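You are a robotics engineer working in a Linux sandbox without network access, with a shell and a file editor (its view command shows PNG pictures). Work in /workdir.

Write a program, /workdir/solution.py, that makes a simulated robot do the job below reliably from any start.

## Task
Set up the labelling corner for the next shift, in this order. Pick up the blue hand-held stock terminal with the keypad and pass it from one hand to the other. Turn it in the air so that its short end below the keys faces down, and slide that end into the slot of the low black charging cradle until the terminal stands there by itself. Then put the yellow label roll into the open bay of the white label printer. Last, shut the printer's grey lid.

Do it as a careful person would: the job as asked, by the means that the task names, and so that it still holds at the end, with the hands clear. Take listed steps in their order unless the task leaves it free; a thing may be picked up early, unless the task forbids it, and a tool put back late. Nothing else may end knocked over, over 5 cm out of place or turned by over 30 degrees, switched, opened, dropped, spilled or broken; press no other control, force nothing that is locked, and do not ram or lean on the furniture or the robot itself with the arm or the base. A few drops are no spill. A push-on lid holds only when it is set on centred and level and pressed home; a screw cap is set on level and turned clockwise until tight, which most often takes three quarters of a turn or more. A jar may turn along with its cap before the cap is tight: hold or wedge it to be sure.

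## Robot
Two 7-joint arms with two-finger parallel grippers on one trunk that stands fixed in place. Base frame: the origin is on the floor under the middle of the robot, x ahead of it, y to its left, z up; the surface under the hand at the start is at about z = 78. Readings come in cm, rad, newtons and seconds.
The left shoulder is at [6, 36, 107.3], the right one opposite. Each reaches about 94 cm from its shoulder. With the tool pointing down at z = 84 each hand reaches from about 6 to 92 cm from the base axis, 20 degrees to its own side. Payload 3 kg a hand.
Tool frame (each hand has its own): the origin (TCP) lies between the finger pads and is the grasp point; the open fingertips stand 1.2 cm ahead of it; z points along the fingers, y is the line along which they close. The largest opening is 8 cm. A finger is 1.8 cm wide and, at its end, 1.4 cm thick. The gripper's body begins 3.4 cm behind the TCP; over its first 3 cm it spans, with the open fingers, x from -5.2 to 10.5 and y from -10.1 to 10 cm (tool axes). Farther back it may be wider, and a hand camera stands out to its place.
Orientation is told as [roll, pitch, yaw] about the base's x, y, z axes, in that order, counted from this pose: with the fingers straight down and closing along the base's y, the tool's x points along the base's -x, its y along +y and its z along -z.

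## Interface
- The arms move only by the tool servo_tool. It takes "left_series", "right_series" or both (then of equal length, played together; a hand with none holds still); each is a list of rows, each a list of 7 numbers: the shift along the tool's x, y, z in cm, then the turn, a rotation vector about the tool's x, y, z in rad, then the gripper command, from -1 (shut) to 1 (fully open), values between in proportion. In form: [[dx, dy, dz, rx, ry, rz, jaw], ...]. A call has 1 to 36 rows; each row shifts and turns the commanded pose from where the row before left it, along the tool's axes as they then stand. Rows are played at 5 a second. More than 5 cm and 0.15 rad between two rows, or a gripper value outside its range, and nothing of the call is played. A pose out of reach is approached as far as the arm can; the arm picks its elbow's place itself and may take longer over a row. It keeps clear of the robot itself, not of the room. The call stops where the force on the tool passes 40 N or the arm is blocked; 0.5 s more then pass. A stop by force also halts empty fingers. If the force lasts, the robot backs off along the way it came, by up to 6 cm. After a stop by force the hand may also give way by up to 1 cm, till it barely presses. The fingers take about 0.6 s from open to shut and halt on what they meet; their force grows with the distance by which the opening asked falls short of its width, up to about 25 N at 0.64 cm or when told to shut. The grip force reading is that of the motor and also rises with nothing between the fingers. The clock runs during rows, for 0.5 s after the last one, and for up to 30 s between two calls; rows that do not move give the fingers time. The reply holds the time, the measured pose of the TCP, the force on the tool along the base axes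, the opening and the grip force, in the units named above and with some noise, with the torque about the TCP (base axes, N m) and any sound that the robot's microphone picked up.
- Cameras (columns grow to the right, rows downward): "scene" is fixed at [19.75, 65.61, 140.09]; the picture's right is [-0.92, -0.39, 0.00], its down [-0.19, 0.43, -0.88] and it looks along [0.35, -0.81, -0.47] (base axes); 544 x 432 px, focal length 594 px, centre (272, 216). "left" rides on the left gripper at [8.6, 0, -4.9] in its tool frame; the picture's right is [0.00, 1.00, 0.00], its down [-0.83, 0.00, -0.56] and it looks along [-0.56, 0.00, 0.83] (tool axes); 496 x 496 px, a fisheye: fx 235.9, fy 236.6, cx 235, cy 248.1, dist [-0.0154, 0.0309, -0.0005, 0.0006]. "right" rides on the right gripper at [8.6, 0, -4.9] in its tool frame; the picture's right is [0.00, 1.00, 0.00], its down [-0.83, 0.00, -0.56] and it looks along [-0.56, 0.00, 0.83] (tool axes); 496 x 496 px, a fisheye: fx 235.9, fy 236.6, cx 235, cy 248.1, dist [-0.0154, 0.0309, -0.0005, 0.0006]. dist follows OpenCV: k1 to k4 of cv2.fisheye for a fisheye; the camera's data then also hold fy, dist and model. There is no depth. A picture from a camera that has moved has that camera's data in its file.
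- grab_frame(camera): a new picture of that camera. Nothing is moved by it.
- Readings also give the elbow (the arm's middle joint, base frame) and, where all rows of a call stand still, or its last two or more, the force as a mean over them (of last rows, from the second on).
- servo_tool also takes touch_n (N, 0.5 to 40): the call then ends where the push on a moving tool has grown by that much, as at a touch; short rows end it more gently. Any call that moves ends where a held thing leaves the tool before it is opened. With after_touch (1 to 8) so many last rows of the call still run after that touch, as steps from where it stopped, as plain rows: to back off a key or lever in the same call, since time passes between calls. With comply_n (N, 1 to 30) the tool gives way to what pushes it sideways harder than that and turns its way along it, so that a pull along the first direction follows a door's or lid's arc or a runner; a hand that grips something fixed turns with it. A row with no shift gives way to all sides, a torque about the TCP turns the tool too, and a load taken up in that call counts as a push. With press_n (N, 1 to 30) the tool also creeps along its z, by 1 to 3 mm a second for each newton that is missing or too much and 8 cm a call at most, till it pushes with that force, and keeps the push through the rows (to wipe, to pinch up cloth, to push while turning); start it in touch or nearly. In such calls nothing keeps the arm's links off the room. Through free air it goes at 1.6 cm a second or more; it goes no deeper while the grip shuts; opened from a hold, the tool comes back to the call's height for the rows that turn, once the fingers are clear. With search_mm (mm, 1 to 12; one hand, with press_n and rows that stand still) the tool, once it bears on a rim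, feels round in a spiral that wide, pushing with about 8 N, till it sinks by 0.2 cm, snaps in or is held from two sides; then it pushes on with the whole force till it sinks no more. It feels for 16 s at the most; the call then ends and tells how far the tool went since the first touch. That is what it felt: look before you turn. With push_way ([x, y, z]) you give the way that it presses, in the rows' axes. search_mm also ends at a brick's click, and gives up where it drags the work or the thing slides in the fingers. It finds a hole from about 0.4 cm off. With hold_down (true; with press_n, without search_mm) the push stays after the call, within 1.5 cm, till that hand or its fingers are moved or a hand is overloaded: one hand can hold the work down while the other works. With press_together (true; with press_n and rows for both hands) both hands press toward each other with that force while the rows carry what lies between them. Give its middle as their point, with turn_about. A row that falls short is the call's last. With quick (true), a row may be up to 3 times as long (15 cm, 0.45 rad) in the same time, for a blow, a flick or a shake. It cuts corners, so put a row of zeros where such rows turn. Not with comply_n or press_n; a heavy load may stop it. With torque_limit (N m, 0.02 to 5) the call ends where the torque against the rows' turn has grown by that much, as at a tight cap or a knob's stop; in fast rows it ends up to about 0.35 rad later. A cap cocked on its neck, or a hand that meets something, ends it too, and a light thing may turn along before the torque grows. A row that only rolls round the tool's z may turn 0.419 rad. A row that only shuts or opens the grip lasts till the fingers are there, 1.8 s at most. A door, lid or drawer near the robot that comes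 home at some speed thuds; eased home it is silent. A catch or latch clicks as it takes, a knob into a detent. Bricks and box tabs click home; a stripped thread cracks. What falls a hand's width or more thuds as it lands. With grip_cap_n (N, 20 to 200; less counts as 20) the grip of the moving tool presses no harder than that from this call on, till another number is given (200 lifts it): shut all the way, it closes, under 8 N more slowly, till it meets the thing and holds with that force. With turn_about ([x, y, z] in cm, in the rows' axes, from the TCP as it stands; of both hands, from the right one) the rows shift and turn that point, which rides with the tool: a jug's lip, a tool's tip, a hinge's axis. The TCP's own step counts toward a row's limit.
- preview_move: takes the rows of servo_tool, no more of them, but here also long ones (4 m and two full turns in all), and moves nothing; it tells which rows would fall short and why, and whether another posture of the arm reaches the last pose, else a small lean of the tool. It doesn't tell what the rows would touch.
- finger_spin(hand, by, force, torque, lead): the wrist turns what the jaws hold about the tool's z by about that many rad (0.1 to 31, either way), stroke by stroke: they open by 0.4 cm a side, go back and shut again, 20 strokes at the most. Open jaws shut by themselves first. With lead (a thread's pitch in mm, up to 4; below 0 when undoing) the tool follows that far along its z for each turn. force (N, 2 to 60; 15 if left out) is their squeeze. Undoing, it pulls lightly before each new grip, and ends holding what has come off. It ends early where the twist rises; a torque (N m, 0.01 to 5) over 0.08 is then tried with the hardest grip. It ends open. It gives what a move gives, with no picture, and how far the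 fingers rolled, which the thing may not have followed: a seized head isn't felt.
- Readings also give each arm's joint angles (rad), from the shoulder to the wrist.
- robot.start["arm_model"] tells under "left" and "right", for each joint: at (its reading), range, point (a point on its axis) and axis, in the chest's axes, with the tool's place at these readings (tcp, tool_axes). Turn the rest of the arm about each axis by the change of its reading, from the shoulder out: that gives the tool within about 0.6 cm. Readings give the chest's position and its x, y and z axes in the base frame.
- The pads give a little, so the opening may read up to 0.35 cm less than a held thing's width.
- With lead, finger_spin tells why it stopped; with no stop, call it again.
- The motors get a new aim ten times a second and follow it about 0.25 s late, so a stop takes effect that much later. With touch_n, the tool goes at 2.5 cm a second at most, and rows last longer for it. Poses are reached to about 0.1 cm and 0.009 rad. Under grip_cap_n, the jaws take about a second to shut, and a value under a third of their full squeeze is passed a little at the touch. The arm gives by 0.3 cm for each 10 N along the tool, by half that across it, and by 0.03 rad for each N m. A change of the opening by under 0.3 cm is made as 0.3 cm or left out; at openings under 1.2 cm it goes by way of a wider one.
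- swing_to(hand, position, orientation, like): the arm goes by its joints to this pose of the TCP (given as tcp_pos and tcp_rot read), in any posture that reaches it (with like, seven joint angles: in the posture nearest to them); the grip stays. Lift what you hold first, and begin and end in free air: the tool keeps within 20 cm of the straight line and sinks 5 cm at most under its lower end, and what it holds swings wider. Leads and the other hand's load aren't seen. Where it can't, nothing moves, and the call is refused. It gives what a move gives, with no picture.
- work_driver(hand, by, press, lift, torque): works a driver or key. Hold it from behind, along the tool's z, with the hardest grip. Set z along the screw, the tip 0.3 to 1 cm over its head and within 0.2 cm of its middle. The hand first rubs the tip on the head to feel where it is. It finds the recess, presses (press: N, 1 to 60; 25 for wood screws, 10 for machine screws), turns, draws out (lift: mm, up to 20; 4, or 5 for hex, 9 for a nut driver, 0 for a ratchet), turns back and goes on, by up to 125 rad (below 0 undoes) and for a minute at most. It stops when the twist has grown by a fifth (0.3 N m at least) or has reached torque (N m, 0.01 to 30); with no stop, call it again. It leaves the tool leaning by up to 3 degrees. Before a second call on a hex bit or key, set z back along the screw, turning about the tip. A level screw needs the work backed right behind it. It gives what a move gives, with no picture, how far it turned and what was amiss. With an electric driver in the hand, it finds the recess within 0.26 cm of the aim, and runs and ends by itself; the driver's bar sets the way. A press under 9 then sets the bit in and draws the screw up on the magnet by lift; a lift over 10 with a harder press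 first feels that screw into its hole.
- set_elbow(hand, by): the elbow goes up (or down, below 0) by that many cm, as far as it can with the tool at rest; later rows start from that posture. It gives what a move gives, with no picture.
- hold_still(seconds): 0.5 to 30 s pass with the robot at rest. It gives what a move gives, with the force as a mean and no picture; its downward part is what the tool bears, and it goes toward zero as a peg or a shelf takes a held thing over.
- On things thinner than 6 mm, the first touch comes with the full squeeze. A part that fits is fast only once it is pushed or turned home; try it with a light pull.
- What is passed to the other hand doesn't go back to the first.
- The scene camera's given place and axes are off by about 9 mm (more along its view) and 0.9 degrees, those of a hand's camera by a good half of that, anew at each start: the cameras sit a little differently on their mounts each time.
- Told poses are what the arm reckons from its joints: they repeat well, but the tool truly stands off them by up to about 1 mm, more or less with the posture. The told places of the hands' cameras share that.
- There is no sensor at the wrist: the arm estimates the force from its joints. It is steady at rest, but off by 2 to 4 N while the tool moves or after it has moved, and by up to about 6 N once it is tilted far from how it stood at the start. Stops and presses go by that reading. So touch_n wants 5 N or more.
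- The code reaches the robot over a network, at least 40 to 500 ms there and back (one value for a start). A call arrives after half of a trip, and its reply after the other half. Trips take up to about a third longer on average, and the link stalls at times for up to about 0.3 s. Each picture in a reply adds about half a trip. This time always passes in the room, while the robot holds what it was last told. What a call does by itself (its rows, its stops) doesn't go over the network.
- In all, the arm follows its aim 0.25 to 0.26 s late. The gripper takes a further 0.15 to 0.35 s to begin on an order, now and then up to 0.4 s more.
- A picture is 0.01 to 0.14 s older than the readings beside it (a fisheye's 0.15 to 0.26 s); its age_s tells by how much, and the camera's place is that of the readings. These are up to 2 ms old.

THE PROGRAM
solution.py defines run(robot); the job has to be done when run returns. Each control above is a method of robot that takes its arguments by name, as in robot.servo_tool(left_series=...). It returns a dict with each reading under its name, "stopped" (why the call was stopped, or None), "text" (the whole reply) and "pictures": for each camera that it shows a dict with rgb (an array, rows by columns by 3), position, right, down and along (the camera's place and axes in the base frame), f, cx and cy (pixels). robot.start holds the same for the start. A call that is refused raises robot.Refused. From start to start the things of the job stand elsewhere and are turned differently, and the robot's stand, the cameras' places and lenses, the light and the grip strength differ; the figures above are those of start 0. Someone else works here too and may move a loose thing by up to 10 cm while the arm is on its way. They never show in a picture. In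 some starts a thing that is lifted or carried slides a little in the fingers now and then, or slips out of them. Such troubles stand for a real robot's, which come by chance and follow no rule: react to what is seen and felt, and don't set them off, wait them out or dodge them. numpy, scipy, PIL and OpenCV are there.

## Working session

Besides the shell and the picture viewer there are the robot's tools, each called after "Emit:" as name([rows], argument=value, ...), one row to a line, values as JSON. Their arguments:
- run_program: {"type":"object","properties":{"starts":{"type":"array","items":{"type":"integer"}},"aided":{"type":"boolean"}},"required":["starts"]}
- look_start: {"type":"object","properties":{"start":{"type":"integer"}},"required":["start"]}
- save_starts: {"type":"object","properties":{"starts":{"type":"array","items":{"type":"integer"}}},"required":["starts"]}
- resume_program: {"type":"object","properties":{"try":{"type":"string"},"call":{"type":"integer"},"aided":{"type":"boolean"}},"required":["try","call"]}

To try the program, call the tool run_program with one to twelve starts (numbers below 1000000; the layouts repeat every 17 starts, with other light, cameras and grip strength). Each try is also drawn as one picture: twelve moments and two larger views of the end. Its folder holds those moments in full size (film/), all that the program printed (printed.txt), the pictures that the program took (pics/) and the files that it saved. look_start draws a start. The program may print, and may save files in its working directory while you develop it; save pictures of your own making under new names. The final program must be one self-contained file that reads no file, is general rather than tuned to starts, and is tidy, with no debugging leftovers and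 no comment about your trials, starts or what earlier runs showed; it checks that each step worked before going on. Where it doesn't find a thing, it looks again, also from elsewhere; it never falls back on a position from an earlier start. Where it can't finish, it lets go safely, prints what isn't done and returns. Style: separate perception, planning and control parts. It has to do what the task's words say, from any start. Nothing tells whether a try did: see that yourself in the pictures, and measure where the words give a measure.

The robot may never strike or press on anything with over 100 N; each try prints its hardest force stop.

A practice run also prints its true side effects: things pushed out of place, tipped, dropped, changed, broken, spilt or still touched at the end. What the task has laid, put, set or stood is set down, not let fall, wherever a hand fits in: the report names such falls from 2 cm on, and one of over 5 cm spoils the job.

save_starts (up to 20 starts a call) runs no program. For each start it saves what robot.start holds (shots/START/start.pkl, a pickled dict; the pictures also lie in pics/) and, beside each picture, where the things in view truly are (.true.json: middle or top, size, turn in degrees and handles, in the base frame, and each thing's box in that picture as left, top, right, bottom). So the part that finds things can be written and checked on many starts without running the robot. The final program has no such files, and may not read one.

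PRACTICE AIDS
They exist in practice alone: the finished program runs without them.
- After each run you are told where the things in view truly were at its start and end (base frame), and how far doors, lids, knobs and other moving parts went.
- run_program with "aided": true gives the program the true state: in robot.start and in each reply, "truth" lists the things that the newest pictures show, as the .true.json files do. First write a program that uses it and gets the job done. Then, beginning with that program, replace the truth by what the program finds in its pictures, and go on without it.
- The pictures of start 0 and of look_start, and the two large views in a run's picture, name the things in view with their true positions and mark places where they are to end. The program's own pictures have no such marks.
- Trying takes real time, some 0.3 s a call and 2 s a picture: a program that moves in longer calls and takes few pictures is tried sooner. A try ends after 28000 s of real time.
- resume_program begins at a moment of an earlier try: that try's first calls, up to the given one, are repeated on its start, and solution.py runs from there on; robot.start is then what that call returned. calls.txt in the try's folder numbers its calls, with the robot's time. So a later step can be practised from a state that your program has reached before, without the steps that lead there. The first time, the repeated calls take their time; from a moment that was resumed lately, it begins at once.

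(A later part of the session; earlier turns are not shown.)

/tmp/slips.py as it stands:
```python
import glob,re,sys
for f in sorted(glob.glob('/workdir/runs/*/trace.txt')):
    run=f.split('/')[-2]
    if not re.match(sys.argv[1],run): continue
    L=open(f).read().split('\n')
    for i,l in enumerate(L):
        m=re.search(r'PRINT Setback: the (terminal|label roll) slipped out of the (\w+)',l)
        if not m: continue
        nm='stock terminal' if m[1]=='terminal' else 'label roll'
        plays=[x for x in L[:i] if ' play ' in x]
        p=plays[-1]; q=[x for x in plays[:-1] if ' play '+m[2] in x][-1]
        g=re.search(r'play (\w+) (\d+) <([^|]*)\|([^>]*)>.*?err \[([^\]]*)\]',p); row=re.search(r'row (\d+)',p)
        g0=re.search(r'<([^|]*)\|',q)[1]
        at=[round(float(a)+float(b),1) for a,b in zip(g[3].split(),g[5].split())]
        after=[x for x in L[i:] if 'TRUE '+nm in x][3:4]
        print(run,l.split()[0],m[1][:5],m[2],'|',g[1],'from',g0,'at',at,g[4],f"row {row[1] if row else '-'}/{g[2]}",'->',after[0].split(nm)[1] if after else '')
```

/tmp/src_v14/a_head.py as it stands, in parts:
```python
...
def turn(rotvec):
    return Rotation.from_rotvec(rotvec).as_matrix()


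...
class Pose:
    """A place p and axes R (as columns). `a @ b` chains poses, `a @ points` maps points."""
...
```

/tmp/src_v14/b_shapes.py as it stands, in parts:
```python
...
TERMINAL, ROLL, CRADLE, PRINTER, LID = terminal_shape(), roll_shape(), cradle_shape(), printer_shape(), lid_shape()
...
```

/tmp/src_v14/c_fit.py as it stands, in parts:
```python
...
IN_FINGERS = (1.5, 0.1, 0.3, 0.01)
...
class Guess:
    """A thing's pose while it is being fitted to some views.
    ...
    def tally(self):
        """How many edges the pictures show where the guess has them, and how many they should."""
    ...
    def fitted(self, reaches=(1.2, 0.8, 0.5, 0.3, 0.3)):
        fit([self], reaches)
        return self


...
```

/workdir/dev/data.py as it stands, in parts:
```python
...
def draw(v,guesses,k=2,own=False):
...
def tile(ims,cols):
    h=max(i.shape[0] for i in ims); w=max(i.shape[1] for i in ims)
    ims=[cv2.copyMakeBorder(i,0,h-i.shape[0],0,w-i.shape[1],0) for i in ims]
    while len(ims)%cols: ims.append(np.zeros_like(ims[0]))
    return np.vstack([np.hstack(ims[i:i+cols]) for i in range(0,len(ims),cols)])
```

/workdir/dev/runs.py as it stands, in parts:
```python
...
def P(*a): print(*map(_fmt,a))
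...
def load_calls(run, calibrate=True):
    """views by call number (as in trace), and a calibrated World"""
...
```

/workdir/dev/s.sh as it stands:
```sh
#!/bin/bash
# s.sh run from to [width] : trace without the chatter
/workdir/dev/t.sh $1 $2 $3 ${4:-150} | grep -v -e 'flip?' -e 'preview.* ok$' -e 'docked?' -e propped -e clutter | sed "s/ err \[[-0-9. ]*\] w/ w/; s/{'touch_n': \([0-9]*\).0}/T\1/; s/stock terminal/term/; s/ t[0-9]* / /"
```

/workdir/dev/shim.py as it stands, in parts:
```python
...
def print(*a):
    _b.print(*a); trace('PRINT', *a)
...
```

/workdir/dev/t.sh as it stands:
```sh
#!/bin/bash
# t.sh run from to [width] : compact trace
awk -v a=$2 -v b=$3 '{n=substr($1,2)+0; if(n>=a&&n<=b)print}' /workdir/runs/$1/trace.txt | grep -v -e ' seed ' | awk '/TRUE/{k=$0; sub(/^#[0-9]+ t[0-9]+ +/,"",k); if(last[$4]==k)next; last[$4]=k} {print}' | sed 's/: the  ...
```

Emit:
run_program(starts=[28,34,35,36,37,38,39,40], aided=true)

```text
start 28: the program ran to its end; ended at 293 s after 200 calls; force stops 0; side effects: none; picture: runs/018_start28/film.png
truly, at the start (base frame, cm): stock terminal middle [44.8, 3.0, 79.2], turned -90.0 degrees; charging cradle well top [75.0, 15.0, 79.8], turned -90.0 degrees; label roll middle [32.1, 5.0, 81.1], turned 91.0 degrees; printer roll bay top [69.7, -1.0, 79.4], turned -90.0 degrees; printer lid middle [76.3, -1.0, 92.9], turned to 100.0 degrees (shut 0.0, open 100.0); price checker middle [71.0, -25.0, 88.0], turned -90.0 degrees; print key middle [60.2, -5.0, 87.0], slid to -0.0 (shut 0.0, open 0.2); rubber stamp middle [45.0, -30.0, 81.9], turned -90.0 degrees; price checker clear key middle [67.2, -27.8, 81.2], slid to -0.0 (shut 0.0, open 0.2); price checker power key middle [67.2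, -22.2, 81.2], slid to -0.0 (shut 0.0, open 0.2); dome cap middle [57.0, -49.3, 86.1], turned 88.0 degrees; printer power key middle [60.2, 3.0, 87.0], slid to -0.0 (shut 0.0, open 0.2); kids wash bottle middle [60.2, -53.9, 90.8], turned -87.0 degrees; kids wash bottle middle [64.5, -49.5, 86.1], turned 88.0 degrees; dome cap middle [67.7, -53.5, 91.1], turned -87.0 degrees; label printer middle [64.5, -1.0, 82.9], turned -90.0 degrees
truly, at the end (base frame, cm): stock terminal middle [75.0, 15.0, 87.6], turned -90.0 degrees; label roll middle [69.2, -1.0, 82.5], turned 92.0 degrees; printer lid middle [69.7, -1.0, 87.4], turned to -0.0 degrees (shut 0.0, open 100.0); rubber stamp middle [45.0, -30.0, 81.9], turned -90.0 degrees; dome cap middle [57.0, -49.3, 86.1], turned 88.0 degrees; kids wash bottle middle [60.2, -53.9, 90.8], turned -87.0 degrees; print key middle [60.2, -5.0, 87.0], slid to -0.0 (shut 0.0, open 0.2); price checker middle [71.0, -25.0, 88.0], turned -90.0 degrees; kids wash bottle middle [64.5, -49.5, 86.1], turned 88.0 degrees; dome cap middle [67.7, -53.5, 91.1], turned -87.0 degrees; kids wash bottle middle [61.7, -51.1, 81.2], turned -100.0 degrees; printer power key middle [60.2, 3.0, 87.0], slid to -0.0 (shut 0.0, open 0.2); kids wash bottle middle [59.9, -64.7, 91.4], turned -100.0 degrees
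truly, parts that move: printer lid turns from 0 (shut) to 100 (open) degrees: 100 at the start, -0 to 100 on the way, -0 at the end; print key slides from 0 (shut) to 2 (open) mm: -0 at the start, -0 to -0 on the way, -0 at the end; price checker clear key slides from 0 (shut) to 2 (open) mm: -0 at the start, -0 to -0 on the way, -0 at the end; price checker power key slides from 0 (shut) to 2 (open) mm: -0 at the start, -0 to -0 on the way, -0 at the end; printer power key slides from 0 (shut) to 2 (open) mm: -0 at the start, -0 to -0 on the way, -0 at the end; terminal one key slides from 0 (shut) to 2 (open) mm: -0 at the start, -0 to -0 on the way, -0 at the end; terminal four key slides from 0 (shut) to 2 (open) mm: -0 at the start, -0 to -0 on the way, -0 at the end; terminal seven key slides from 0 (shut) to 2 (open) mm: -0 at the start, -0 to -0 on the way, -0 at the end
Setback: the terminal slipped out of the right hand; trying again.
Setback: the terminal slipped out of the right hand; trying again.
The right hand got no proper hold of the terminal.
Done: the terminal stands in its cradle, the roll is in the printer and the lid is shut.

start 34: the program ran to its end; ended at 240 s after 155 calls; force stops 0; side effects: none; picture: runs/018_start34/film.png
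truly, at the start (base frame, cm): stock terminal middle [44.8, 3.0, 79.2], turned -90.0 degrees; charging cradle well top [75.0, 15.0, 79.8], turned -90.0 degrees; label roll middle [49.5, -20.5, 81.1], turned -28.0 degrees; printer roll bay top [69.7, -1.0, 79.4], turned -90.0 degrees; printer lid middle [76.3, -1.0, 92.9], turned to 100.0 degrees (shut 0.0, open 100.0); dome cap middle [67.7, -53.5, 91.1], turned -87.0 degrees; kids wash bottle middle [60.2, -53.9, 90.8], turned -87.0 degrees; price checker middle [71.0, -25.0, 88.0], turned -90.0 degrees; dome cap middle [57.0, -49.3, 86.1], turned 88.0 degrees; kids wash bottle middle [64.5, -49.5, 86.1], turned 88.0 degrees; price checker clear key middle [67.2, -27.8, 81.2], slid to -0.0 (shut 0.0, open 0.2); price checker power key middle [67.2, -22.2, 81.2], slid to -0.0 (shut 0.0, open 0.2); kids wash bottle middle [62.6, -58.5, 86.3], turned -84.0 degrees; kids wash bottle middle [59.9, -64.7, 91.4], turned -100.0 degrees; kids wash bottle middle [61.7, -51.1, 81.2], turned -100.0 degrees; rubber stamp middle [45.0, -30.0, 81.9], turned -90.0 degrees
truly, at the end (base frame, cm): stock terminal middle [75.0, 15.0, 87.6], turned -90.0 degrees; label roll middle [69.6, -0.8, 82.5], turned -46.0 degrees; printer lid middle [69.7, -1.0, 87.4], turned to -0.0 degrees (shut 0.0, open 100.0); rubber stamp middle [45.0, -30.0, 81.9], turned -90.0 degrees; dome cap middle [57.0, -49.3, 86.1], turned 88.0 degrees; kids wash bottle middle [60.2, -53.9, 90.8], turned -87.0 degrees; print key middle [60.2, -5.0, 87.0], slid to -0.0 (shut 0.0, open 0.2); price checker middle [71.0, -25.0, 88.0], turned -90.0 degrees; price checker clear key middle [67.2, -27.8, 81.2], slid to -0.0 (shut 0.0, open 0.2); kids wash bottle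 middle [64.5, -49.5, 86.1], turned 88.0 degrees; dome cap middle [67.7, -53.5, 91.1], turned -87.0 degrees; kids wash bottle middle [61.7, -51.1, 81.2], turned -100.0 degrees; terminal one key middle [73.9, 16.8, 88.4], slid to -0.0 (shut 0.0, open 0.2); terminal two key middle [73.9, 15.0, 88.4], slid to -0.0 (shut 0.0, open 0.2); terminal four key middle [73.9, 16.8, 86.9], slid to -0.0 (shut 0.0, open 0.2); printer power key middle [60.2, 3.0, 87.0], slid to -0.0 (shut 0.0, open 0.2)
truly, parts that move: printer lid turns from 0 (shut) to 100 (open) degrees: 100 at the start, -0 to 100 on the way, -0 at the end; price checker clear key slides from 0 (shut) to 2 (open) mm: -0 at the start, -0 to -0 on the way, -0 at the end; price checker power key slides from 0 (shut) to 2 (open) mm: -0 at the start, -0 to -0 on the way, -0 at the end; print key slides from 0 (shut) to 2 (open) mm: -0 at the start, -0 to -0 on the way, -0 at the end; printer power key slides from 0 (shut) to 2 (open) mm: -0 at the start, -0 to -0 on the way, -0 at the end; terminal one key slides from 0 (shut) to 2 (open) mm: -0 at the start, -0 to -0 on the way, -0 at the end; terminal four key slides from 0 (shut) to 2 (open) mm: -0 at the start, -0 to -0 on the way, -0 at the end; terminal seven key slides from 0 (shut) to 2 (open) mm: -0 at the start, -0 to -0 on the way, -0 at the end
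Setback: the terminal slipped out of the right hand; trying again.
Done: the terminal stands in its cradle, the roll is in the printer and the lid is shut.

start 35: the program ran to its end; ended at 205 s after 130 calls; force stops 0; side effects: none; picture: runs/018_start35/film.png
truly, at the start (base frame, cm): stock terminal middle [44.8, 3.0, 79.2], turned -90.0 degrees; charging cradle well top [75.0, 15.0, 79.8], turned -90.0 degrees; label roll middle [37.1, -33.0, 81.1], turned -88.0 degrees; printer roll bay top [69.7, -1.0, 79.4], turned -90.0 degrees; printer lid middle [76.3, -1.0, 92.9], turned to 100.0 degrees (shut 0.0, open 100.0); printer power key middle [60.2, 3.0, 87.0], slid to -0.0 (shut 0.0, open 0.2); print key middle [60.2, -5.0, 87.0], slid to -0.0 (shut 0.0, open 0.2); charging cradle middle [75.0, 15.0, 81.8], turned -90.0 degrees; price checker middle [71.0, -25.0, 88.0], turned -90.0 degrees; label printer middle [64.5, -1.0, 82.9], turned -90.0 degrees; price checker power key middle [67.2, -22.2, 81.2], slid to -0.0 (shut 0.0, open 0.2); rubber stamp middle [45.0, -30.0, 81.9], turned -90.0 degrees; price checker clear key middle [67.2, -27.8, 81.2], slid to -0.0 (shut 0.0, open 0.2); terminal one key middle [45.6, 4.8, 80.4], slid to -0.0 (shut 0.0, open 0.2); terminal two key middle [45.6, 3.0, 80.4], slid to -0.0 (shut 0.0, open 0.2); terminal four key middle [44.1, 4.8, 80.4], slid to -0.0 (shut 0.0, open 0.2)
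truly, at the end (base frame, cm): stock terminal middle [75.1, 14.9, 87.5], turned -90.0 degrees; charging cradle well top [75.0, 15.0, 79.8], turned -90.0 degrees; label roll middle [69.2, -1.1, 82.5], turned -104.0 degrees; printer lid middle [69.7, -1.0, 87.4], turned to -0.0 degrees (shut 0.0, open 100.0); rubber stamp middle [45.0, -30.0, 81.9], turned -90.0 degrees; dome cap middle [57.0, -49.3, 86.1], turned 88.0 degrees; kids wash bottle middle [60.2, -53.9, 90.8], turned -87.0 degrees; print key middle [60.2, -5.0, 87.0], slid to -0.0 (shut 0.0, open 0.2); price checker middle [71.0, -25.0, 88.0], turned -90.0 degrees; kids wash bottle middle [64.5, -49.5, 86.1], turned 88.0 degrees; dome cap middle [67.7, -53.5, 91.1], turned -87.0 degrees; kids wash bottle middle [61.7, -51.1, 81.2], turned -100.0 degrees; printer power key middle [60.2, 3.0, 87.0], slid to -0.0 (shut 0.0, open 0.2); kids wash bottle middle [59.9, -64.7, 91.4], turned -100.0 degrees
truly, parts that move: printer lid turns from 0 (shut) to 100 (open) degrees: 100 at the start, -0 to 100 on the way, -0 at the end; printer power key slides from 0 (shut) to 2 (open) mm: -0 at the start, -0 to -0 on the way, -0 at the end; print key slides from 0 (shut) to 2 (open) mm: -0 at the start, -0 to -0 on the way, -0 at the end; price checker power key slides from 0 (shut) to 2 (open) mm: -0 at the start, -0 to -0 on the way, -0 at the end; price checker clear key slides from 0 (shut) to 2 (open) mm: -0 at the start, -0 to -0 on the way, -0 at the end; terminal one key slides from 0 (shut) to 2 (open) mm: -0 at the start, -0 to -0 on the way, -0 at the end; terminal two key slides from 0 (shut) to 2 (open) mm: -0 at the start, -0 to -0 on the way, -0 at the end; terminal four key slides from 0 (shut) to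 2 (open) mm: -0 at the start, -0 to -0 on the way, -0 at the end
Done: the terminal stands in its cradle, the roll is in the printer and the lid is shut.

start 36: the program ran to its end; ended at 193 s after 128 calls; force stops 0; side effects: none; picture: runs/018_start36/film.png
truly, at the start (base frame, cm): stock terminal middle [44.8, 3.0, 79.2], turned -90.0 degrees; charging cradle well top [75.0, 15.0, 79.8], turned -90.0 degrees; label roll middle [24.7, -9.0, 81.1], turned -15.0 degrees; printer roll bay top [69.7, -1.0, 79.4], turned -90.0 degrees; printer lid middle [76.3, -1.0, 92.9], turned to 100.0 degrees (shut 0.0, open 100.0); price checker middle [71.0, -25.0, 88.0], turned -90.0 degrees; print key middle [60.2, -5.0, 87.0], slid to -0.0 (shut 0.0, open 0.2); printer power key middle [60.2, 3.0, 87.0], slid to -0.0 (shut 0.0, open 0.2); rubber stamp middle [45.0, -30.0, 81.9], turned -90.0 degrees; kids wash bottle middle [60.2, -53.9, 90.8], turned -87.0 degrees; dome cap middle [57.0, -49.3, 86.1], turned 88.0 degrees; price checker clear key middle [67.2, -27.8, 81.2], slid to -0.0 (shut 0.0, open 0.2); price checker power key middle [67.2, -22.2, 81.2], slid to -0.0 (shut 0.0, open 0.2); dome cap middle [67.7, -53.5, 91.1], turned -87.0 degrees
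truly, at the end (base frame, cm): stock terminal middle [75.1, 15.0, 87.5], turned -90.0 degrees; charging cradle well top [75.0, 15.0, 79.8], turned -90.0 degrees; label roll middle [69.4, -1.0, 82.5], turned -15.0 degrees; printer lid middle [69.7, -1.0, 87.4], turned to -0.0 degrees (shut 0.0, open 100.0); rubber stamp middle [45.0, -30.0, 81.9], turned -90.0 degrees; dome cap middle [57.0, -49.3, 86.1], turned 88.0 degrees; kids wash bottle middle [60.2, -53.9, 90.8], turned -87.0 degrees; print key middle [60.2, -5.0, 87.0], slid to -0.0 (shut 0.0, open 0.2); price checker middle [71.0, -25.0, 88.0], turned -90.0 degrees; price checker clear key middle [67.2, -27.8, 81.2], slid to -0.0 (shut 0.0, open 0.2); price checker power key middle [67.2, -22.2, 81.2], slid to -0.0 (shut 0.0, open 0.2); kids wash bottle middle [64.5, -49.5, 86.1], turned 88.0 degrees; dome cap middle [67.7, -53.5, 91.1], turned -87.0 degrees; kids wash bottle middle [61.7, -51.1, 81.2], turned -100.0 degrees; terminal one key middle [73.9, 16.8, 88.4], slid to -0.0 (shut 0.0, open 0.2); terminal two key middle [73.9, 15.0, 88.4], slid to -0.0 (shut 0.0, open 0.2)
truly, parts that move: printer lid turns from 0 (shut) to 100 (open) degrees: 100 at the start, -0 to 100 on the way, -0 at the end; print key slides from 0 (shut) to 2 (open) mm: -0 at the start, -0 to -0 on the way, -0 at the end; printer power key slides from 0 (shut) to 2 (open) mm: -0 at the start, -0 to -0 on the way, -0 at the end; price checker clear key slides from 0 (shut) to 2 (open) mm: -0 at the start, -0 to -0 on the way, -0 at the end; price checker power key slides from 0 (shut) to 2 (open) mm: -0 at the start, -0 to -0 on the way, -0 at the end; terminal one key slides from 0 (shut) to 2 (open) mm: -0 at the start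, -0 to -0 on the way, -0 at the end; terminal four key slides from 0 (shut) to 2 (open) mm: -0 at the start, -0 to -0 on the way, -0 at the end; terminal seven key slides from 0 (shut) to 2 (open) mm: -0 at the start, -0 to -0 on the way, -0 at the end
Done: the terminal stands in its cradle, the roll is in the printer and the lid is shut.

start 37: the program ran to its end; ended at 200 s after 132 calls; force stops 0; side effects: none; picture: runs/018_start37/film.png
truly, at the start (base frame, cm): stock terminal middle [44.8, 3.0, 79.2], turned -90.0 degrees; charging cradle well top [75.0, 15.0, 79.8], turned -90.0 degrees; label roll middle [36.3, -12.1, 81.1], turned -34.0 degrees; printer roll bay top [69.7, -1.0, 79.4], turned -90.0 degrees; printer lid middle [76.3, -1.0, 92.9], turned to 100.0 degrees (shut 0.0, open 100.0); print key middle [60.2, -5.0, 87.0], slid to -0.0 (shut 0.0, open 0.2); price checker middle [71.0, -25.0, 88.0], turned -90.0 degrees; rubber stamp middle [45.0, -30.0, 81.9], turned -90.0 degrees; printer power key middle [60.2, 3.0, 87.0], slid to -0.0 (shut 0.0, open 0.2); price checker power key middle [67.2, -22.2, 81.2], slid to -0.0 (shut 0.0, open 0.2); price checker clear key middle [67.2, -27.8, 81.2], slid to -0.0 (shut 0.0, open 0.2); label printer middle [64.5, -1.0, 82.9], turned -90.0 degrees; terminal three key middle [45.6, 1.2, 80.4], slid to -0.0 (shut 0.0, open 0.2); terminal six key middle [44.1, 1.2, 80.4], slid to -0.0 (shut 0.0, open 0.2); terminal nine key middle [42.6, 1.2, 80.4], slid to -0.0 (shut 0.0, open 0.2); terminal enter key middle [41.1, 1.2, 80.4], slid to -0.0 (shut 0.0, open 0.2)
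truly, at the end (base frame, cm): stock terminal middle [75.1, 14.9, 87.6], turned -90.0 degrees; charging cradle well top [75.0, 15.0, 79.8], turned -90.0 degrees; label roll middle [69.4, -1.1, 82.5], turned -33.0 degrees; printer lid middle [69.7, -1.0, 87.4], turned to -0.0 degrees (shut 0.0, open 100.0); rubber stamp middle [45.0, -30.0, 81.9], turned -90.0 degrees; dome cap middle [57.0, -49.3, 86.1], turned 88.0 degrees; kids wash bottle middle [60.2, -53.9, 90.8], turned -87.0 degrees; print key middle [60.2, -5.0, 87.0], slid to -0.0 (shut 0.0, open 0.2); price checker middle [71.0, -25.0, 88.0], turned -90.0 degrees; price checker clear key middle [67.2, -27.8, 81.2], slid to -0.0 (shut 0.0, open 0.2); kids wash bottle middle [64.5, -49.5, 86.1], turned 88.0 degrees; dome cap middle [67.7, -53.5, 91.1], turned -87.0 degrees; kids wash bottle middle [61.7, -51.1, 81.2], turned -100.0 degrees; terminal one key middle [73.9, 16.7, 88.4], slid to -0.0 (shut 0.0, open 0.2); terminal two key middle [73.9, 14.9, 88.4], slid to -0.0 (shut 0.0, open 0.2); terminal four key middle [73.9, 16.7, 86.9], slid to -0.0 (shut 0.0, open 0.2)
truly, parts that move: printer lid turns from 0 (shut) to 100 (open) degrees: 100 at the start, -0 to 100 on the way, -0 at the end; print key slides from 0 (shut) to 2 (open) mm: -0 at the start, -0 to -0 on the way, -0 at the end; printer power key slides from 0 (shut) to 2 (open) mm: -0 at the start, -0 to -0 on the way, -0 at the end; price checker power key slides from 0 (shut) to 2 (open) mm: -0 at the start, -0 to -0 on the way, -0 at the end; price checker clear key slides from 0 (shut) to 2 (open) mm: -0 at the start, -0 to -0 on the way, -0 at the end; terminal three key slides from 0 (shut) to 2 (open) mm: -0 at the start, -0 to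 -0 on the way, -0 at the end; terminal six key slides from 0 (shut) to 2 (open) mm: -0 at the start, -0 to -0 on the way, -0 at the end; terminal nine key slides from 0 (shut) to 2 (open) mm: -0 at the start, -0 to -0 on the way, -0 at the end
Done: the terminal stands in its cradle, the roll is in the printer and the lid is shut.

start 38: the program ran to its end; ended at 216 s after 129 calls; force stops 0; side effects: none; picture: runs/018_start38/film.png
truly, at the start (base frame, cm): stock terminal middle [44.8, 3.0, 79.2], turned -90.0 degrees; charging cradle well top [75.0, 15.0, 79.8], turned -90.0 degrees; label roll middle [28.6, -30.9, 81.1], turned 17.0 degrees; printer roll bay top [69.7, -1.0, 79.4], turned -90.0 degrees; printer lid middle [76.3, -1.0, 92.9], turned to 100.0 degrees (shut 0.0, open 100.0); printer power key middle [60.2, 3.0, 87.0], slid to -0.0 (shut 0.0, open 0.2); print key middle [60.2, -5.0, 87.0], slid to -0.0 (shut 0.0, open 0.2); price checker middle [71.0, -25.0, 88.0], turned -90.0 degrees; terminal one key middle [45.6, 4.8, 80.4], slid to -0.0 (shut 0.0, open 0.2); terminal four key middle [44.1, 4.8, 80.4], slid to -0.0 (shut 0.0, open 0.2); terminal seven key middle [42.6, 4.8, 80.4], slid to -0.0 (shut 0.0, open 0.2); terminal two key middle [45.6, 3.0, 80.4], slid to -0.0 (shut 0.0, open 0.2); terminal clear key middle [41.1, 4.8, 80.4], slid to -0.0 (shut 0.0, open 0.2); terminal five key middle [44.1, 3.0, 80.4], slid to -0.0 (shut 0.0, open 0.2); terminal eight key middle [42.6, 3.0, 80.4], slid to -0.0 (shut 0.0, open 0.2); charging cradle middle [75.0, 15.0, 81.8], turned -90.0 degrees
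truly, at the end (base frame, cm): stock terminal middle [75.0, 15.0, 87.6], turned -90.0 degrees; charging cradle well top [75.0, 15.0, 79.8], turned -90.0 degrees; label roll middle [71.1, -0.8, 82.5], turned -21.0 degrees; printer lid middle [69.7, -1.0, 87.4], turned to -0.0 degrees (shut 0.0, open 100.0); rubber stamp middle [45.0, -30.0, 81.9], turned -90.0 degrees; dome cap middle [57.0, -49.3, 86.1], turned 88.0 degrees; kids wash bottle middle [60.2, -53.9, 90.8], turned -87.0 degrees; print key middle [60.2, -5.0, 87.0], slid to -0.0 (shut 0.0, open 0.2); price checker middle [71.0, -25.0, 88.0], turned -90.0 degrees; price checker clear key middle [67.2, -27.8, 81.2], slid to -0.0 (shut 0.0, open 0.2); kids wash bottle middle [64.5, -49.5, 86.1], turned 88.0 degrees; dome cap middle [67.7, -53.5, 91.1], turned -87.0 degrees; kids wash bottle middle [61.7, -51.1, 81.2], turned -100.0 degrees; printer power key middle [60.2, 3.0, 87.0], slid to -0.0 (shut 0.0, open 0.2); kids wash bottle middle [59.9, -64.7, 91.4], turned -100.0 degrees
truly, parts that move: printer lid turns from 0 (shut) to 100 (open) degrees: 100 at the start, -0 to 100 on the way, -0 at the end; printer power key slides from 0 (shut) to 2 (open) mm: -0 at the start, -0 to -0 on the way, -0 at the end; print key slides from 0 (shut) to 2 (open) mm: -0 at the start, -0 to -0 on the way, -0 at the end; terminal one key slides from 0 (shut) to 2 (open) mm: -0 at the start, -0 to -0 on the way, -0 at the end; terminal four key slides from 0 (shut) to 2 (open) mm: -0 at the start, -0 to -0 on the way, -0 at the end; terminal seven key slides from 0 (shut) to 2 (open) mm: -0 at the start, -0 to -0 on the way, -0 at the end; terminal two key slides from 0 (shut) to 2 (open) mm: -0 at the start, -0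 to -0 on the way, -0 at the end; terminal clear key slides from 0 (shut) to 2 (open) mm: -0 at the start, -0 to -0 on the way, -0 at the end
Done: the terminal stands in its cradle, the roll is in the printer and the lid is shut.

start 39: the program ran to its end; ended at 216 s after 131 calls; force stops 0; side effects: none; picture: runs/018_start39/film.png
truly, at the start (base frame, cm): stock terminal middle [44.8, 3.0, 79.2], turned -90.0 degrees; charging cradle well top [75.0, 15.0, 79.8], turned -90.0 degrees; label roll middle [29.4, 4.6, 81.1], turned 9.0 degrees; printer roll bay top [69.7, -1.0, 79.4], turned -90.0 degrees; printer lid middle [76.3, -1.0, 92.9], turned to 100.0 degrees (shut 0.0, open 100.0); print key middle [60.2, -5.0, 87.0], slid to -0.0 (shut 0.0, open 0.2); price checker middle [71.0, -25.0, 88.0], turned -90.0 degrees; rubber stamp middle [45.0, -30.0, 81.9], turned -90.0 degrees; price checker power key middle [67.2, -22.2, 81.2], slid to -0.0 (shut 0.0, open 0.2); printer power key middle [60.2, 3.0, 87.0], slid to -0.0 (shut 0.0, open 0.2); price checker clear key middle [67.2, -27.8, 81.2], slid to -0.0 (shut 0.0, open 0.2); label printer middle [64.5, -1.0, 82.9], turned -90.0 degrees; dome cap middle [57.0, -49.3, 86.1], turned 88.0 degrees; kids wash bottle middle [60.2, -53.9, 90.8], turned -87.0 degrees; terminal three key middle [45.6, 1.2, 80.4], slid to -0.0 (shut 0.0, open 0.2); terminal six key middle [44.1, 1.2, 80.4], slid to -0.0 (shut 0.0, open 0.2)
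truly, at the end (base frame, cm): stock terminal middle [75.0, 14.9, 87.6], turned -90.0 degrees; charging cradle well top [75.0, 15.0, 79.8], turned -90.0 degrees; label roll middle [69.3, -0.8, 82.5], turned 10.0 degrees; printer lid middle [69.7, -1.0, 87.4], turned to -0.0 degrees (shut 0.0, open 100.0); rubber stamp middle [45.0, -30.0, 81.9], turned -90.0 degrees; dome cap middle [57.0, -49.3, 86.1], turned 88.0 degrees; kids wash bottle middle [60.2, -53.9, 90.8], turned -87.0 degrees; print key middle [60.2, -5.0, 87.0], slid to -0.0 (shut 0.0, open 0.2); price checker middle [71.0, -25.0, 88.0], turned -90.0 degrees; price checker clear key middle [67.2, -27.8, 81.2], slid to -0.0 (shut 0.0, open 0.2); price checker power key middle [67.2, -22.2, 81.2], slid to -0.0 (shut 0.0, open 0.2); kids wash bottle middle [64.5, -49.5, 86.1], turned 88.0 degrees; dome cap middle [67.7, -53.5, 91.1], turned -87.0 degrees; kids wash bottle middle [61.7, -51.1, 81.2], turned -100.0 degrees; printer power key middle [60.2, 3.0, 87.0], slid to -0.0 (shut 0.0, open 0.2); kids wash bottle middle [59.9, -64.7, 91.4], turned -100.0 degrees
truly, parts that move: printer lid turns from 0 (shut) to 100 (open) degrees: 100 at the start, -0 to 100 on the way, -0 at the end; print key slides from 0 (shut) to 2 (open) mm: -0 at the start, -0 to -0 on the way, -0 at the end; price checker power key slides from 0 (shut) to 2 (open) mm: -0 at the start, -0 to -0 on the way, -0 at the end; printer power key slides from 0 (shut) to 2 (open) mm: -0 at the start, -0 to -0 on the way, -0 at the end; price checker clear key slides from 0 (shut) to 2 (open) mm: -0 at the start, -0 to -0 on the way, -0 at the end; terminal three key slides from 0 (shut) to 2 (open) mm: -0 at the start, -0 to -0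 on the way, -0 at the end; terminal six key slides from 0 (shut) to 2 (open) mm: -0 at the start, -0 to -0 on the way, -0 at the end; terminal one key slides from 0 (shut) to 2 (open) mm: -0 at the start, -0 to -0 on the way, -0 at the end
Done: the terminal stands in its cradle, the roll is in the printer and the lid is shut.

start 40: the program ran to its end; ended at 246 s after 128 calls; force stops 0; side effects: none; picture: runs/018_start40/film.png
truly, at the start (base frame, cm): stock terminal middle [44.8, 3.0, 79.2], turned -90.0 degrees; charging cradle well top [75.0, 15.0, 79.8], turned -90.0 degrees; label roll middle [25.4, -5.3, 81.1], turned -97.0 degrees; printer roll bay top [69.7, -1.0, 79.4], turned -90.0 degrees; printer lid middle [76.3, -1.0, 92.9], turned to 100.0 degrees (shut 0.0, open 100.0); price checker middle [71.0, -25.0, 88.0], turned -90.0 degrees; print key middle [60.2, -5.0, 87.0], slid to -0.0 (shut 0.0, open 0.2); price checker power key middle [67.2, -22.2, 81.2], slid to -0.0 (shut 0.0, open 0.2); price checker clear key middle [67.2, -27.8, 81.2], slid to -0.0 (shut 0.0, open 0.2); rubber stamp middle [45.0, -30.0, 81.9], turned -90.0 degrees; printer power key middle [60.2, 3.0, 87.0], slid to -0.0 (shut 0.0, open 0.2); dome cap middle [57.0, -49.3, 86.1], turned 88.0 degrees; kids wash bottle middle [60.2, -53.9, 90.8], turned -87.0 degrees; dome cap middle [67.7, -53.5, 91.1], turned -87.0 degrees; kids wash bottle middle [64.5, -49.5, 86.1], turned 88.0 degrees; charging cradle middle [75.0, 15.0, 81.8], turned -90.0 degrees
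truly, at the end (base frame, cm): stock terminal middle [75.0, 14.9, 87.6], turned -90.0 degrees; label roll middle [69.1, -1.1, 82.5], turned -98.0 degrees; printer lid middle [69.7, -1.0, 87.4], turned to -0.0 degrees (shut 0.0, open 100.0); rubber stamp middle [45.0, -30.0, 81.9], turned -90.0 degrees; dome cap middle [57.0, -49.3, 86.1], turned 88.0 degrees; kids wash bottle middle [60.2, -53.9, 90.8], turned -87.0 degrees; print key middle [60.2, -5.0, 87.0], slid to -0.0 (shut 0.0, open 0.2); price checker middle [71.0, -25.0, 88.0], turned -90.0 degrees; price checker power key middle [67.2, -22.2, 81.2], slid to -0.0 (shut 0.0, open 0.2); kids wash bottle middle [64.5, -49.5, 86.1], turned 88.0 degrees; dome cap middle [67.7, -53.5, 91.1], turned -87.0 degrees; kids wash bottle middle [61.7, -51.1, 81.2], turned -100.0 degrees; printer power key middle [60.2, 3.0, 87.0], slid to -0.0 (shut 0.0, open 0.2); kids wash bottle middle [62.6, -58.5, 86.3], turned -84.0 degrees; kids wash bottle middle [59.9, -64.7, 91.4], turned -100.0 degrees
truly, parts that move: printer lid turns from 0 (shut) to 100 (open) degrees: 100 at the start, -0 to 100 on the way, -0 at the end; print key slides from 0 (shut) to 2 (open) mm: -0 at the start, -0 to -0 on the way, -0 at the end; price checker power key slides from 0 (shut) to 2 (open) mm: -0 at the start, -0 to -0 on the way, -0 at the end; price checker clear key slides from 0 (shut) to 2 (open) mm: -0 at the start, -0 to -0 on the way, -0 at the end; printer power key slides from 0 (shut) to 2 (open) mm: -0 at the start, -0 to -0 on the way, -0 at the end; terminal one key slides from 0 (shut) to 2 (open) mm: -0 at the start, -0 to -0 on the way, -0 at the end; terminal four key slides from 0 (shut) to 2 (open) mm: -0 at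 the start, -0 to -0 on the way, -0 at the end; terminal seven key slides from 0 (shut) to 2 (open) mm: -0 at the start, -0 to -0 on the way, -0 at the end
Done: the terminal stands in its cradle, the roll is in the printer and the lid is shut.
```

```bash
cd /workdir; python /tmp/slips.py '018'; dev/s.sh 018_start28 27 125 140 | grep -v "TRUE label" | grep -v "accept? label" | head -90
```

```text
018_start28 #42 termi right | right from 39.13 2.94 84.66 at [41.7, -7.8, 88.7] 0.0 -5.2 90.0 row 17/20 ->  [43.9, -2.1, 79.2] -40.00 90
018_start28 #69 termi right | right from 43.14 -2.95 84.24 at [42.6, -3.9, 86.4] 0.0 -33.4 90.0 row 5/9 ->  [43.7, -2.3, 79.2] -35.00 90
018_start34 #40 termi right | right from 43.59 2.98 79.68 at [43.5, 3.0, 84.2] 0.0 0.0 -0.5 row 3/3 ->  [44.8, 2.9, 79.2] -90.00 90
#27 TRUE term [44.8, 3.0, 79.2] -90.00 90
#27 play left 4 <43.99 36.02 112.01|-0.1 -0.1 -19.8> w 5.39 F [-0.2 0.8 1.1] 
#29 play right 7 <38.88 2.99 90.26|0 20.0 -0.1> w 8.00 F [-0.8 -1.7 2.1] 
#31 accept? terminal 1 0.94 <44.84 2.94 79.20|0 0.0 0>
#32 play right 10 <39.04 2.94 83.70|0 20.0 0> T8 w 8.00 F [-0.8 0.3 3.3] 
#34 accept? terminal 1 0.96 <44.90 2.97 79.20|0 0.0 0.0>
#35 play right 6 <39.10 2.96 80.20|0 20.0 0.0> T8 w 8.00 F [-0.6 -1. 3.1] 
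#36 play right 4 <39.12 2.94 80.14|0.1 20.3 -0.2> w 7.39 F [-0.9 -1.1 2.8] 
#37 play right 4 <39.13 2.95 80.17|0.5 19.9 0> w 6.99 F [-1.5 -1.5 3.3] 
#38 TRUE term [44.7, 3.0, 79.2] -90.00 90
#39 TRUE term [44.8, 3.0, 79.2] -90.00 90
#39 in hand terminal 1 0.77 [-0.17 0. 0.12 0. 0. 0. ]
#40 TRUE term [44.7, 3.0, 83.7] -90.00 90
#40 play right 3 <39.13 2.94 84.66|0.5 19.9 0> w 6.99 F [-1.5 -0.6 -2.4] 
#42 TRUE term [43.9, -2.1, 79.2] -40.00 90
#42 play right 20 <42.00 -9.47 87.40|0.0 -5.2 90.0> w 0.00 F [-0.1 -0.3 0.8] stopped in row 17 (right hand): the h
#42 PRINT Setback: the terminal slipped out of the right hand; trying again.
#43 play right 2 <41.83 -8.01 92.68|2.2 -2.4 79.1> w 0.00 F [ 1. -0.3 -0.5] 
#44 play right 5 <41.81 -8.06 109.00|2.2 -2.4 79.0> w 0.00 F [1.1 1.3 0.5] 
#46 play right 8 <42.00 -28.00 112.00|0.0 0.0 20.0> w 0.00 F [0.7 0.8 0.2] 
#48 play right 4 <42.00 -28.01 111.94|0.2 0.1 20.0> w 8.00 F [ 1. 0.8 -0.1] 
#49 play right 6 <39.71 -11.82 103.00|0.0 6.0 10.0> w 8.00 F [ 1.6 -0.8 0.2] 
#52 play right 3 <43.71 -3.82 103.00|0.0 6.0 -10.0> w 8.00 F [-0.5 -1.4 0.8] 
#54 accept? terminal 2 0.98 <43.87 -2.17 79.20|0 0.0 49.8>
#56 play right 9 <43.10 -3.09 89.70|0 -8.0 49.8> w 8.00 F [ 0.2 -1.1 1.9] 
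#58 accept? terminal 1 0.97 <43.88 -2.09 79.20|0 0.0 49.7>
#59 play right 10 <43.11 -3.01 83.20|0 -8.0 49.7> T8 w 8.00 F [-0.1 0.9 2.6] 
#61 accept? terminal 1 0.97 <43.93 -2.07 79.23|0 0.0 49.7>
#62 play right 6 <43.15 -2.98 79.73|0 -8.0 49.7> T8 w 8.00 F [ 0.4 -0.4 1.4] 
#63 play right 4 <43.14 -2.95 79.73|-0.1 -8.0 49.9> w 7.39 F [ 0.4 -0.4 1.4] 
#64 TRUE term [43.8, -2.1, 79.2] -40.00 90
#64 play right 4 <43.14 -2.95 79.74|-0.1 -8.0 49.9> w 6.99 F [ 0.1 -0.6 0.9] 
#65 TRUE term [43.9, -2.1, 79.2] -40.00 90
#66 in hand terminal 1 0.73 [-0.13 0. 0.08 0. 0.01 0. ]
#67 TRUE term [43.8, -2.2, 83.8] -40.00 90
#67 play right 3 <43.14 -2.95 84.24|-0.1 -8.1 49.9> w 6.99 F [ 0.2 -1.1 -4.1] 
#68 TRUE term [43.8, -2.1, 83.8] -40.00 90
#69 TRUE term [43.7, -2.3, 79.2] -35.00 90
#69 play right 9 <42.00 -5.15 88.92|0.0 -33.4 90.0> w 0.46 F [ 0. 0.1 -0.8] stopped in row 5 (right hand): the h
#69 PRINT Setback: the terminal slipped out of the right hand; trying again.
#70 play right 2 <42.22 -5.18 90.17|2.3 -19.7 67.3> w 0.00 F [-0.6 1.1 -1.8] 
#71 play right 6 <42.24 -5.18 109.00|2.2 -19.7 67.3> w 0.00 F [ 1.4 -0.4 -0.6] 
#73 play right 7 <42.00 -28.00 112.00|0.0 0.0 20.0> w 0.00 F [-0.6 1.6 0.1] 
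#75 swing right <42.00 -27.97 112.04|-0.2 0.1 20.1> [ 0.15 -0.59 0.07 2.51 0.04 1.22 -0.16]
#76 play right 4 <42.00 -27.97 112.04|-0.2 0.1 20.1> w 7.95 F [ 1.2 -0.1 -1.6] 
#77 play right 7 <40.59 -7.87 103.00|0 6.0 10.0> w 7.95 F [ 0.2 -1.3 1.4] 
#80 play right 3 <44.59 0.13 103.00|0 6.0 -10.0> w 7.95 F [-0.5 -0.3 0.8] 
#82 accept? terminal 2 0.97 <43.69 -2.35 79.19|0 0.0 54.9>
#84 play right 9 <40.35 -7.09 89.69|0 -8.0 54.9> w 7.95 F [ 0.5 -0.2 1.4] 
#86 accept? terminal 1 0.97 <43.72 -2.25 79.20|0.0 0.0 54.8>
#87 play right 10 <40.37 -6.99 83.20|0.0 -8.0 54.8> T8 w 7.95 F [-0.4 0.2 1.7] 
#89 accept? terminal 1 0.87 <43.74 -2.22 79.23|0 0 54.7>
#90 play right 6 <40.38 -6.95 79.73|0 -8.0 54.7> T8 w 7.95 F [ 0.2 -0.2 1.4] 
#91 play right 4 <40.37 -7.03 79.72|0.1 -8.1 55.1> w 7.34 F [ 0.1 -0.2 1.3] 
#92 play right 4 <40.37 -7.04 79.72|0.1 -8.1 55.1> w 6.99 F [ 0.7 -0.2 1.2] 
#94 in hand terminal 1 0.64 [-0.24 0. -1.3 0. 0.22 0. ]
#94 PRINT The right hand got no proper hold of the terminal.
#95 play right 4 <40.36 -7.03 79.72|0.1 -8.0 55.1> w 8.00 F [ 0.7 -0.2 0.8] 
#96 play right 5 <40.35 -7.09 89.69|0 -8.0 54.9> w 8.00 F [ 0.8 -0.2 -0.1] 
#98 play right 2 <42.29 -4.26 89.73|0 0 54.7> w 8.00 F [1.3 0.8 0.3] 
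#100 accept? terminal 1 0.97 <43.71 -2.25 79.19|0.0 0.0 55.0>
#101 play right 10 <42.28 -4.29 83.19|0.0 0.0 55.0> T8 w 8.00 F [ 1.3 -0.6 2.2] 
#103 accept? terminal 1 0.97 <43.74 -2.22 79.22|0 0.0 55.1>
#104 play right 6 <42.31 -4.27 79.72|0 0.0 55.1> T8 w 8.00 F [ 0.8 -0.5 1. ] 
#105 play right 4 <42.31 -4.26 79.68|0.1 0.2 55.1> w 7.39 F [ 0.9 -0.5 1.1] 
#106 play right 4 <42.31 -4.26 79.68|0.1 0.2 55.1> w 6.99 F [ 0.9 -0.4 0.6] 
#108 in hand terminal 1 0.85 [-0.09 0. 0.13 0. 0. 0. ]
#109 TRUE term [43.6, -2.3, 83.7] -35.00 90
#109 play right 3 <42.30 -4.26 84.17|0.1 0.1 55.2> w 6.99 F [-0.3 0.1 -2.2] 
#111 TRUE term [42.0, -3.8, 89.0] 0.00 65
#111 play right 8 <42.00 -6.34 88.32|0.0 -25.0 90.0> w 6.99 F [ 1.1 -0.6 -2.3] 
#112 TRUE term [42.0, -3.9, 89.0] 0.00 65
#114 in hand terminal 1 0.82 [ 0.01 0. 0. 0. -0. 0. ]
#115 play left 10 <42.05 8.88 95.03|-65.1 -0.2 -0.3> w 5.39 F [-1.8 1.4 -1.3] 
#117 in hand terminal 1 0.82 [-0. 0. -0. 0. 0. 0.]
#118 play left 2 <42.04 4.90 93.16|-65.1 -0.2 -0.3> w 5.39 F [-1.9 3.2 0.4] 
#120 in hand terminal 1 0.84 [ 0. 0. -0.01 0. 0. 0. ]
#121 play left 7 <42.03 0.74 91.22|-65.2 -0.2 -0.3> T8 w 5.39 F [-1.1 3.3 -0.2] 
#122 play left 4 <42.07 0.73 91.32|-65.1 -0.1 -0.5> w 2.81 F [-1.5 3.3 -0.4] 
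#123 play left 4 <42.06 0.71 91.31|-65.1 -0.1 -0.5> w 2.41 F [-1.2 3.2 -0.4] 
#124 TRUE term [42.0, -3.9, 88.9] 0.00 64
#124 play right 4 <42.00 -6.29 88.39|-0.1 -24.9 89.8> w 8.00 F [ 0.9 -1.4 0.7] 
#125 play right 4 <41.97 -9.66 95.64|-0.1 -24.9 89.8> w 8.00 F [ 1.3 -0.1 -0.7] 
```

```bash
cd /workdir; cat > /tmp/a.py <<'E'
exec(open('/workdir/dev/runs.py').read())
V,w=load_calls('018_start28')
print(list(V))
P(V[94].mount.first,V[94].mount.error*[1,1,1,57,57,57])
ims=[]
for n in (66,94):
    v=V[n]; t=v.truth['stock terminal']
    pose=Pose([43.72,-2.26,79.2],turn(np.radians(54.9)*Z)) if n==94 else Pose([43.85,-2.1,79.2],turn(np.radians(49.8)*Z))
    g=Guess(TERMINAL,pose,[v],v.tool.R[:,1],IN_FINGERS,v.blinds).fitted((1.0,0.6,0.4,0.3,0.2))
    P(n,t['centre'],g.tally(),g.pose)
    ims.append(draw(v,[g],k=1.5,own=True))
cv2.imwrite('/tmp/o.png',tile(ims,2))
E
python /tmp/a.py
```

```text
[4, 7, 10, 14, 17, 20, 23, 26, 31, 34, 39, 51, 54, 58, 61, 66, 79, 82, 86, 89, 94, 100, 103, 108, 114, 117, 120, 130, 135, 137, 140, 142, 145, 147, 152, 158, 161, 166, 173, 182, 194]
[0.47 0.   0.   0.   0.   0.  ] [ 0.5   0.01 -0.12 -0.01 -0.13 -0.25]
66 [43.9, -2.1, 79.2] (95.27 131) <43.82 -2.12 79.33|-0.0 0.2 49.6>
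94 [43.7, -2.3, 79.2] (55.21 91) <43.68 -2.30 79.24|0.0 1.0 54.8>
```

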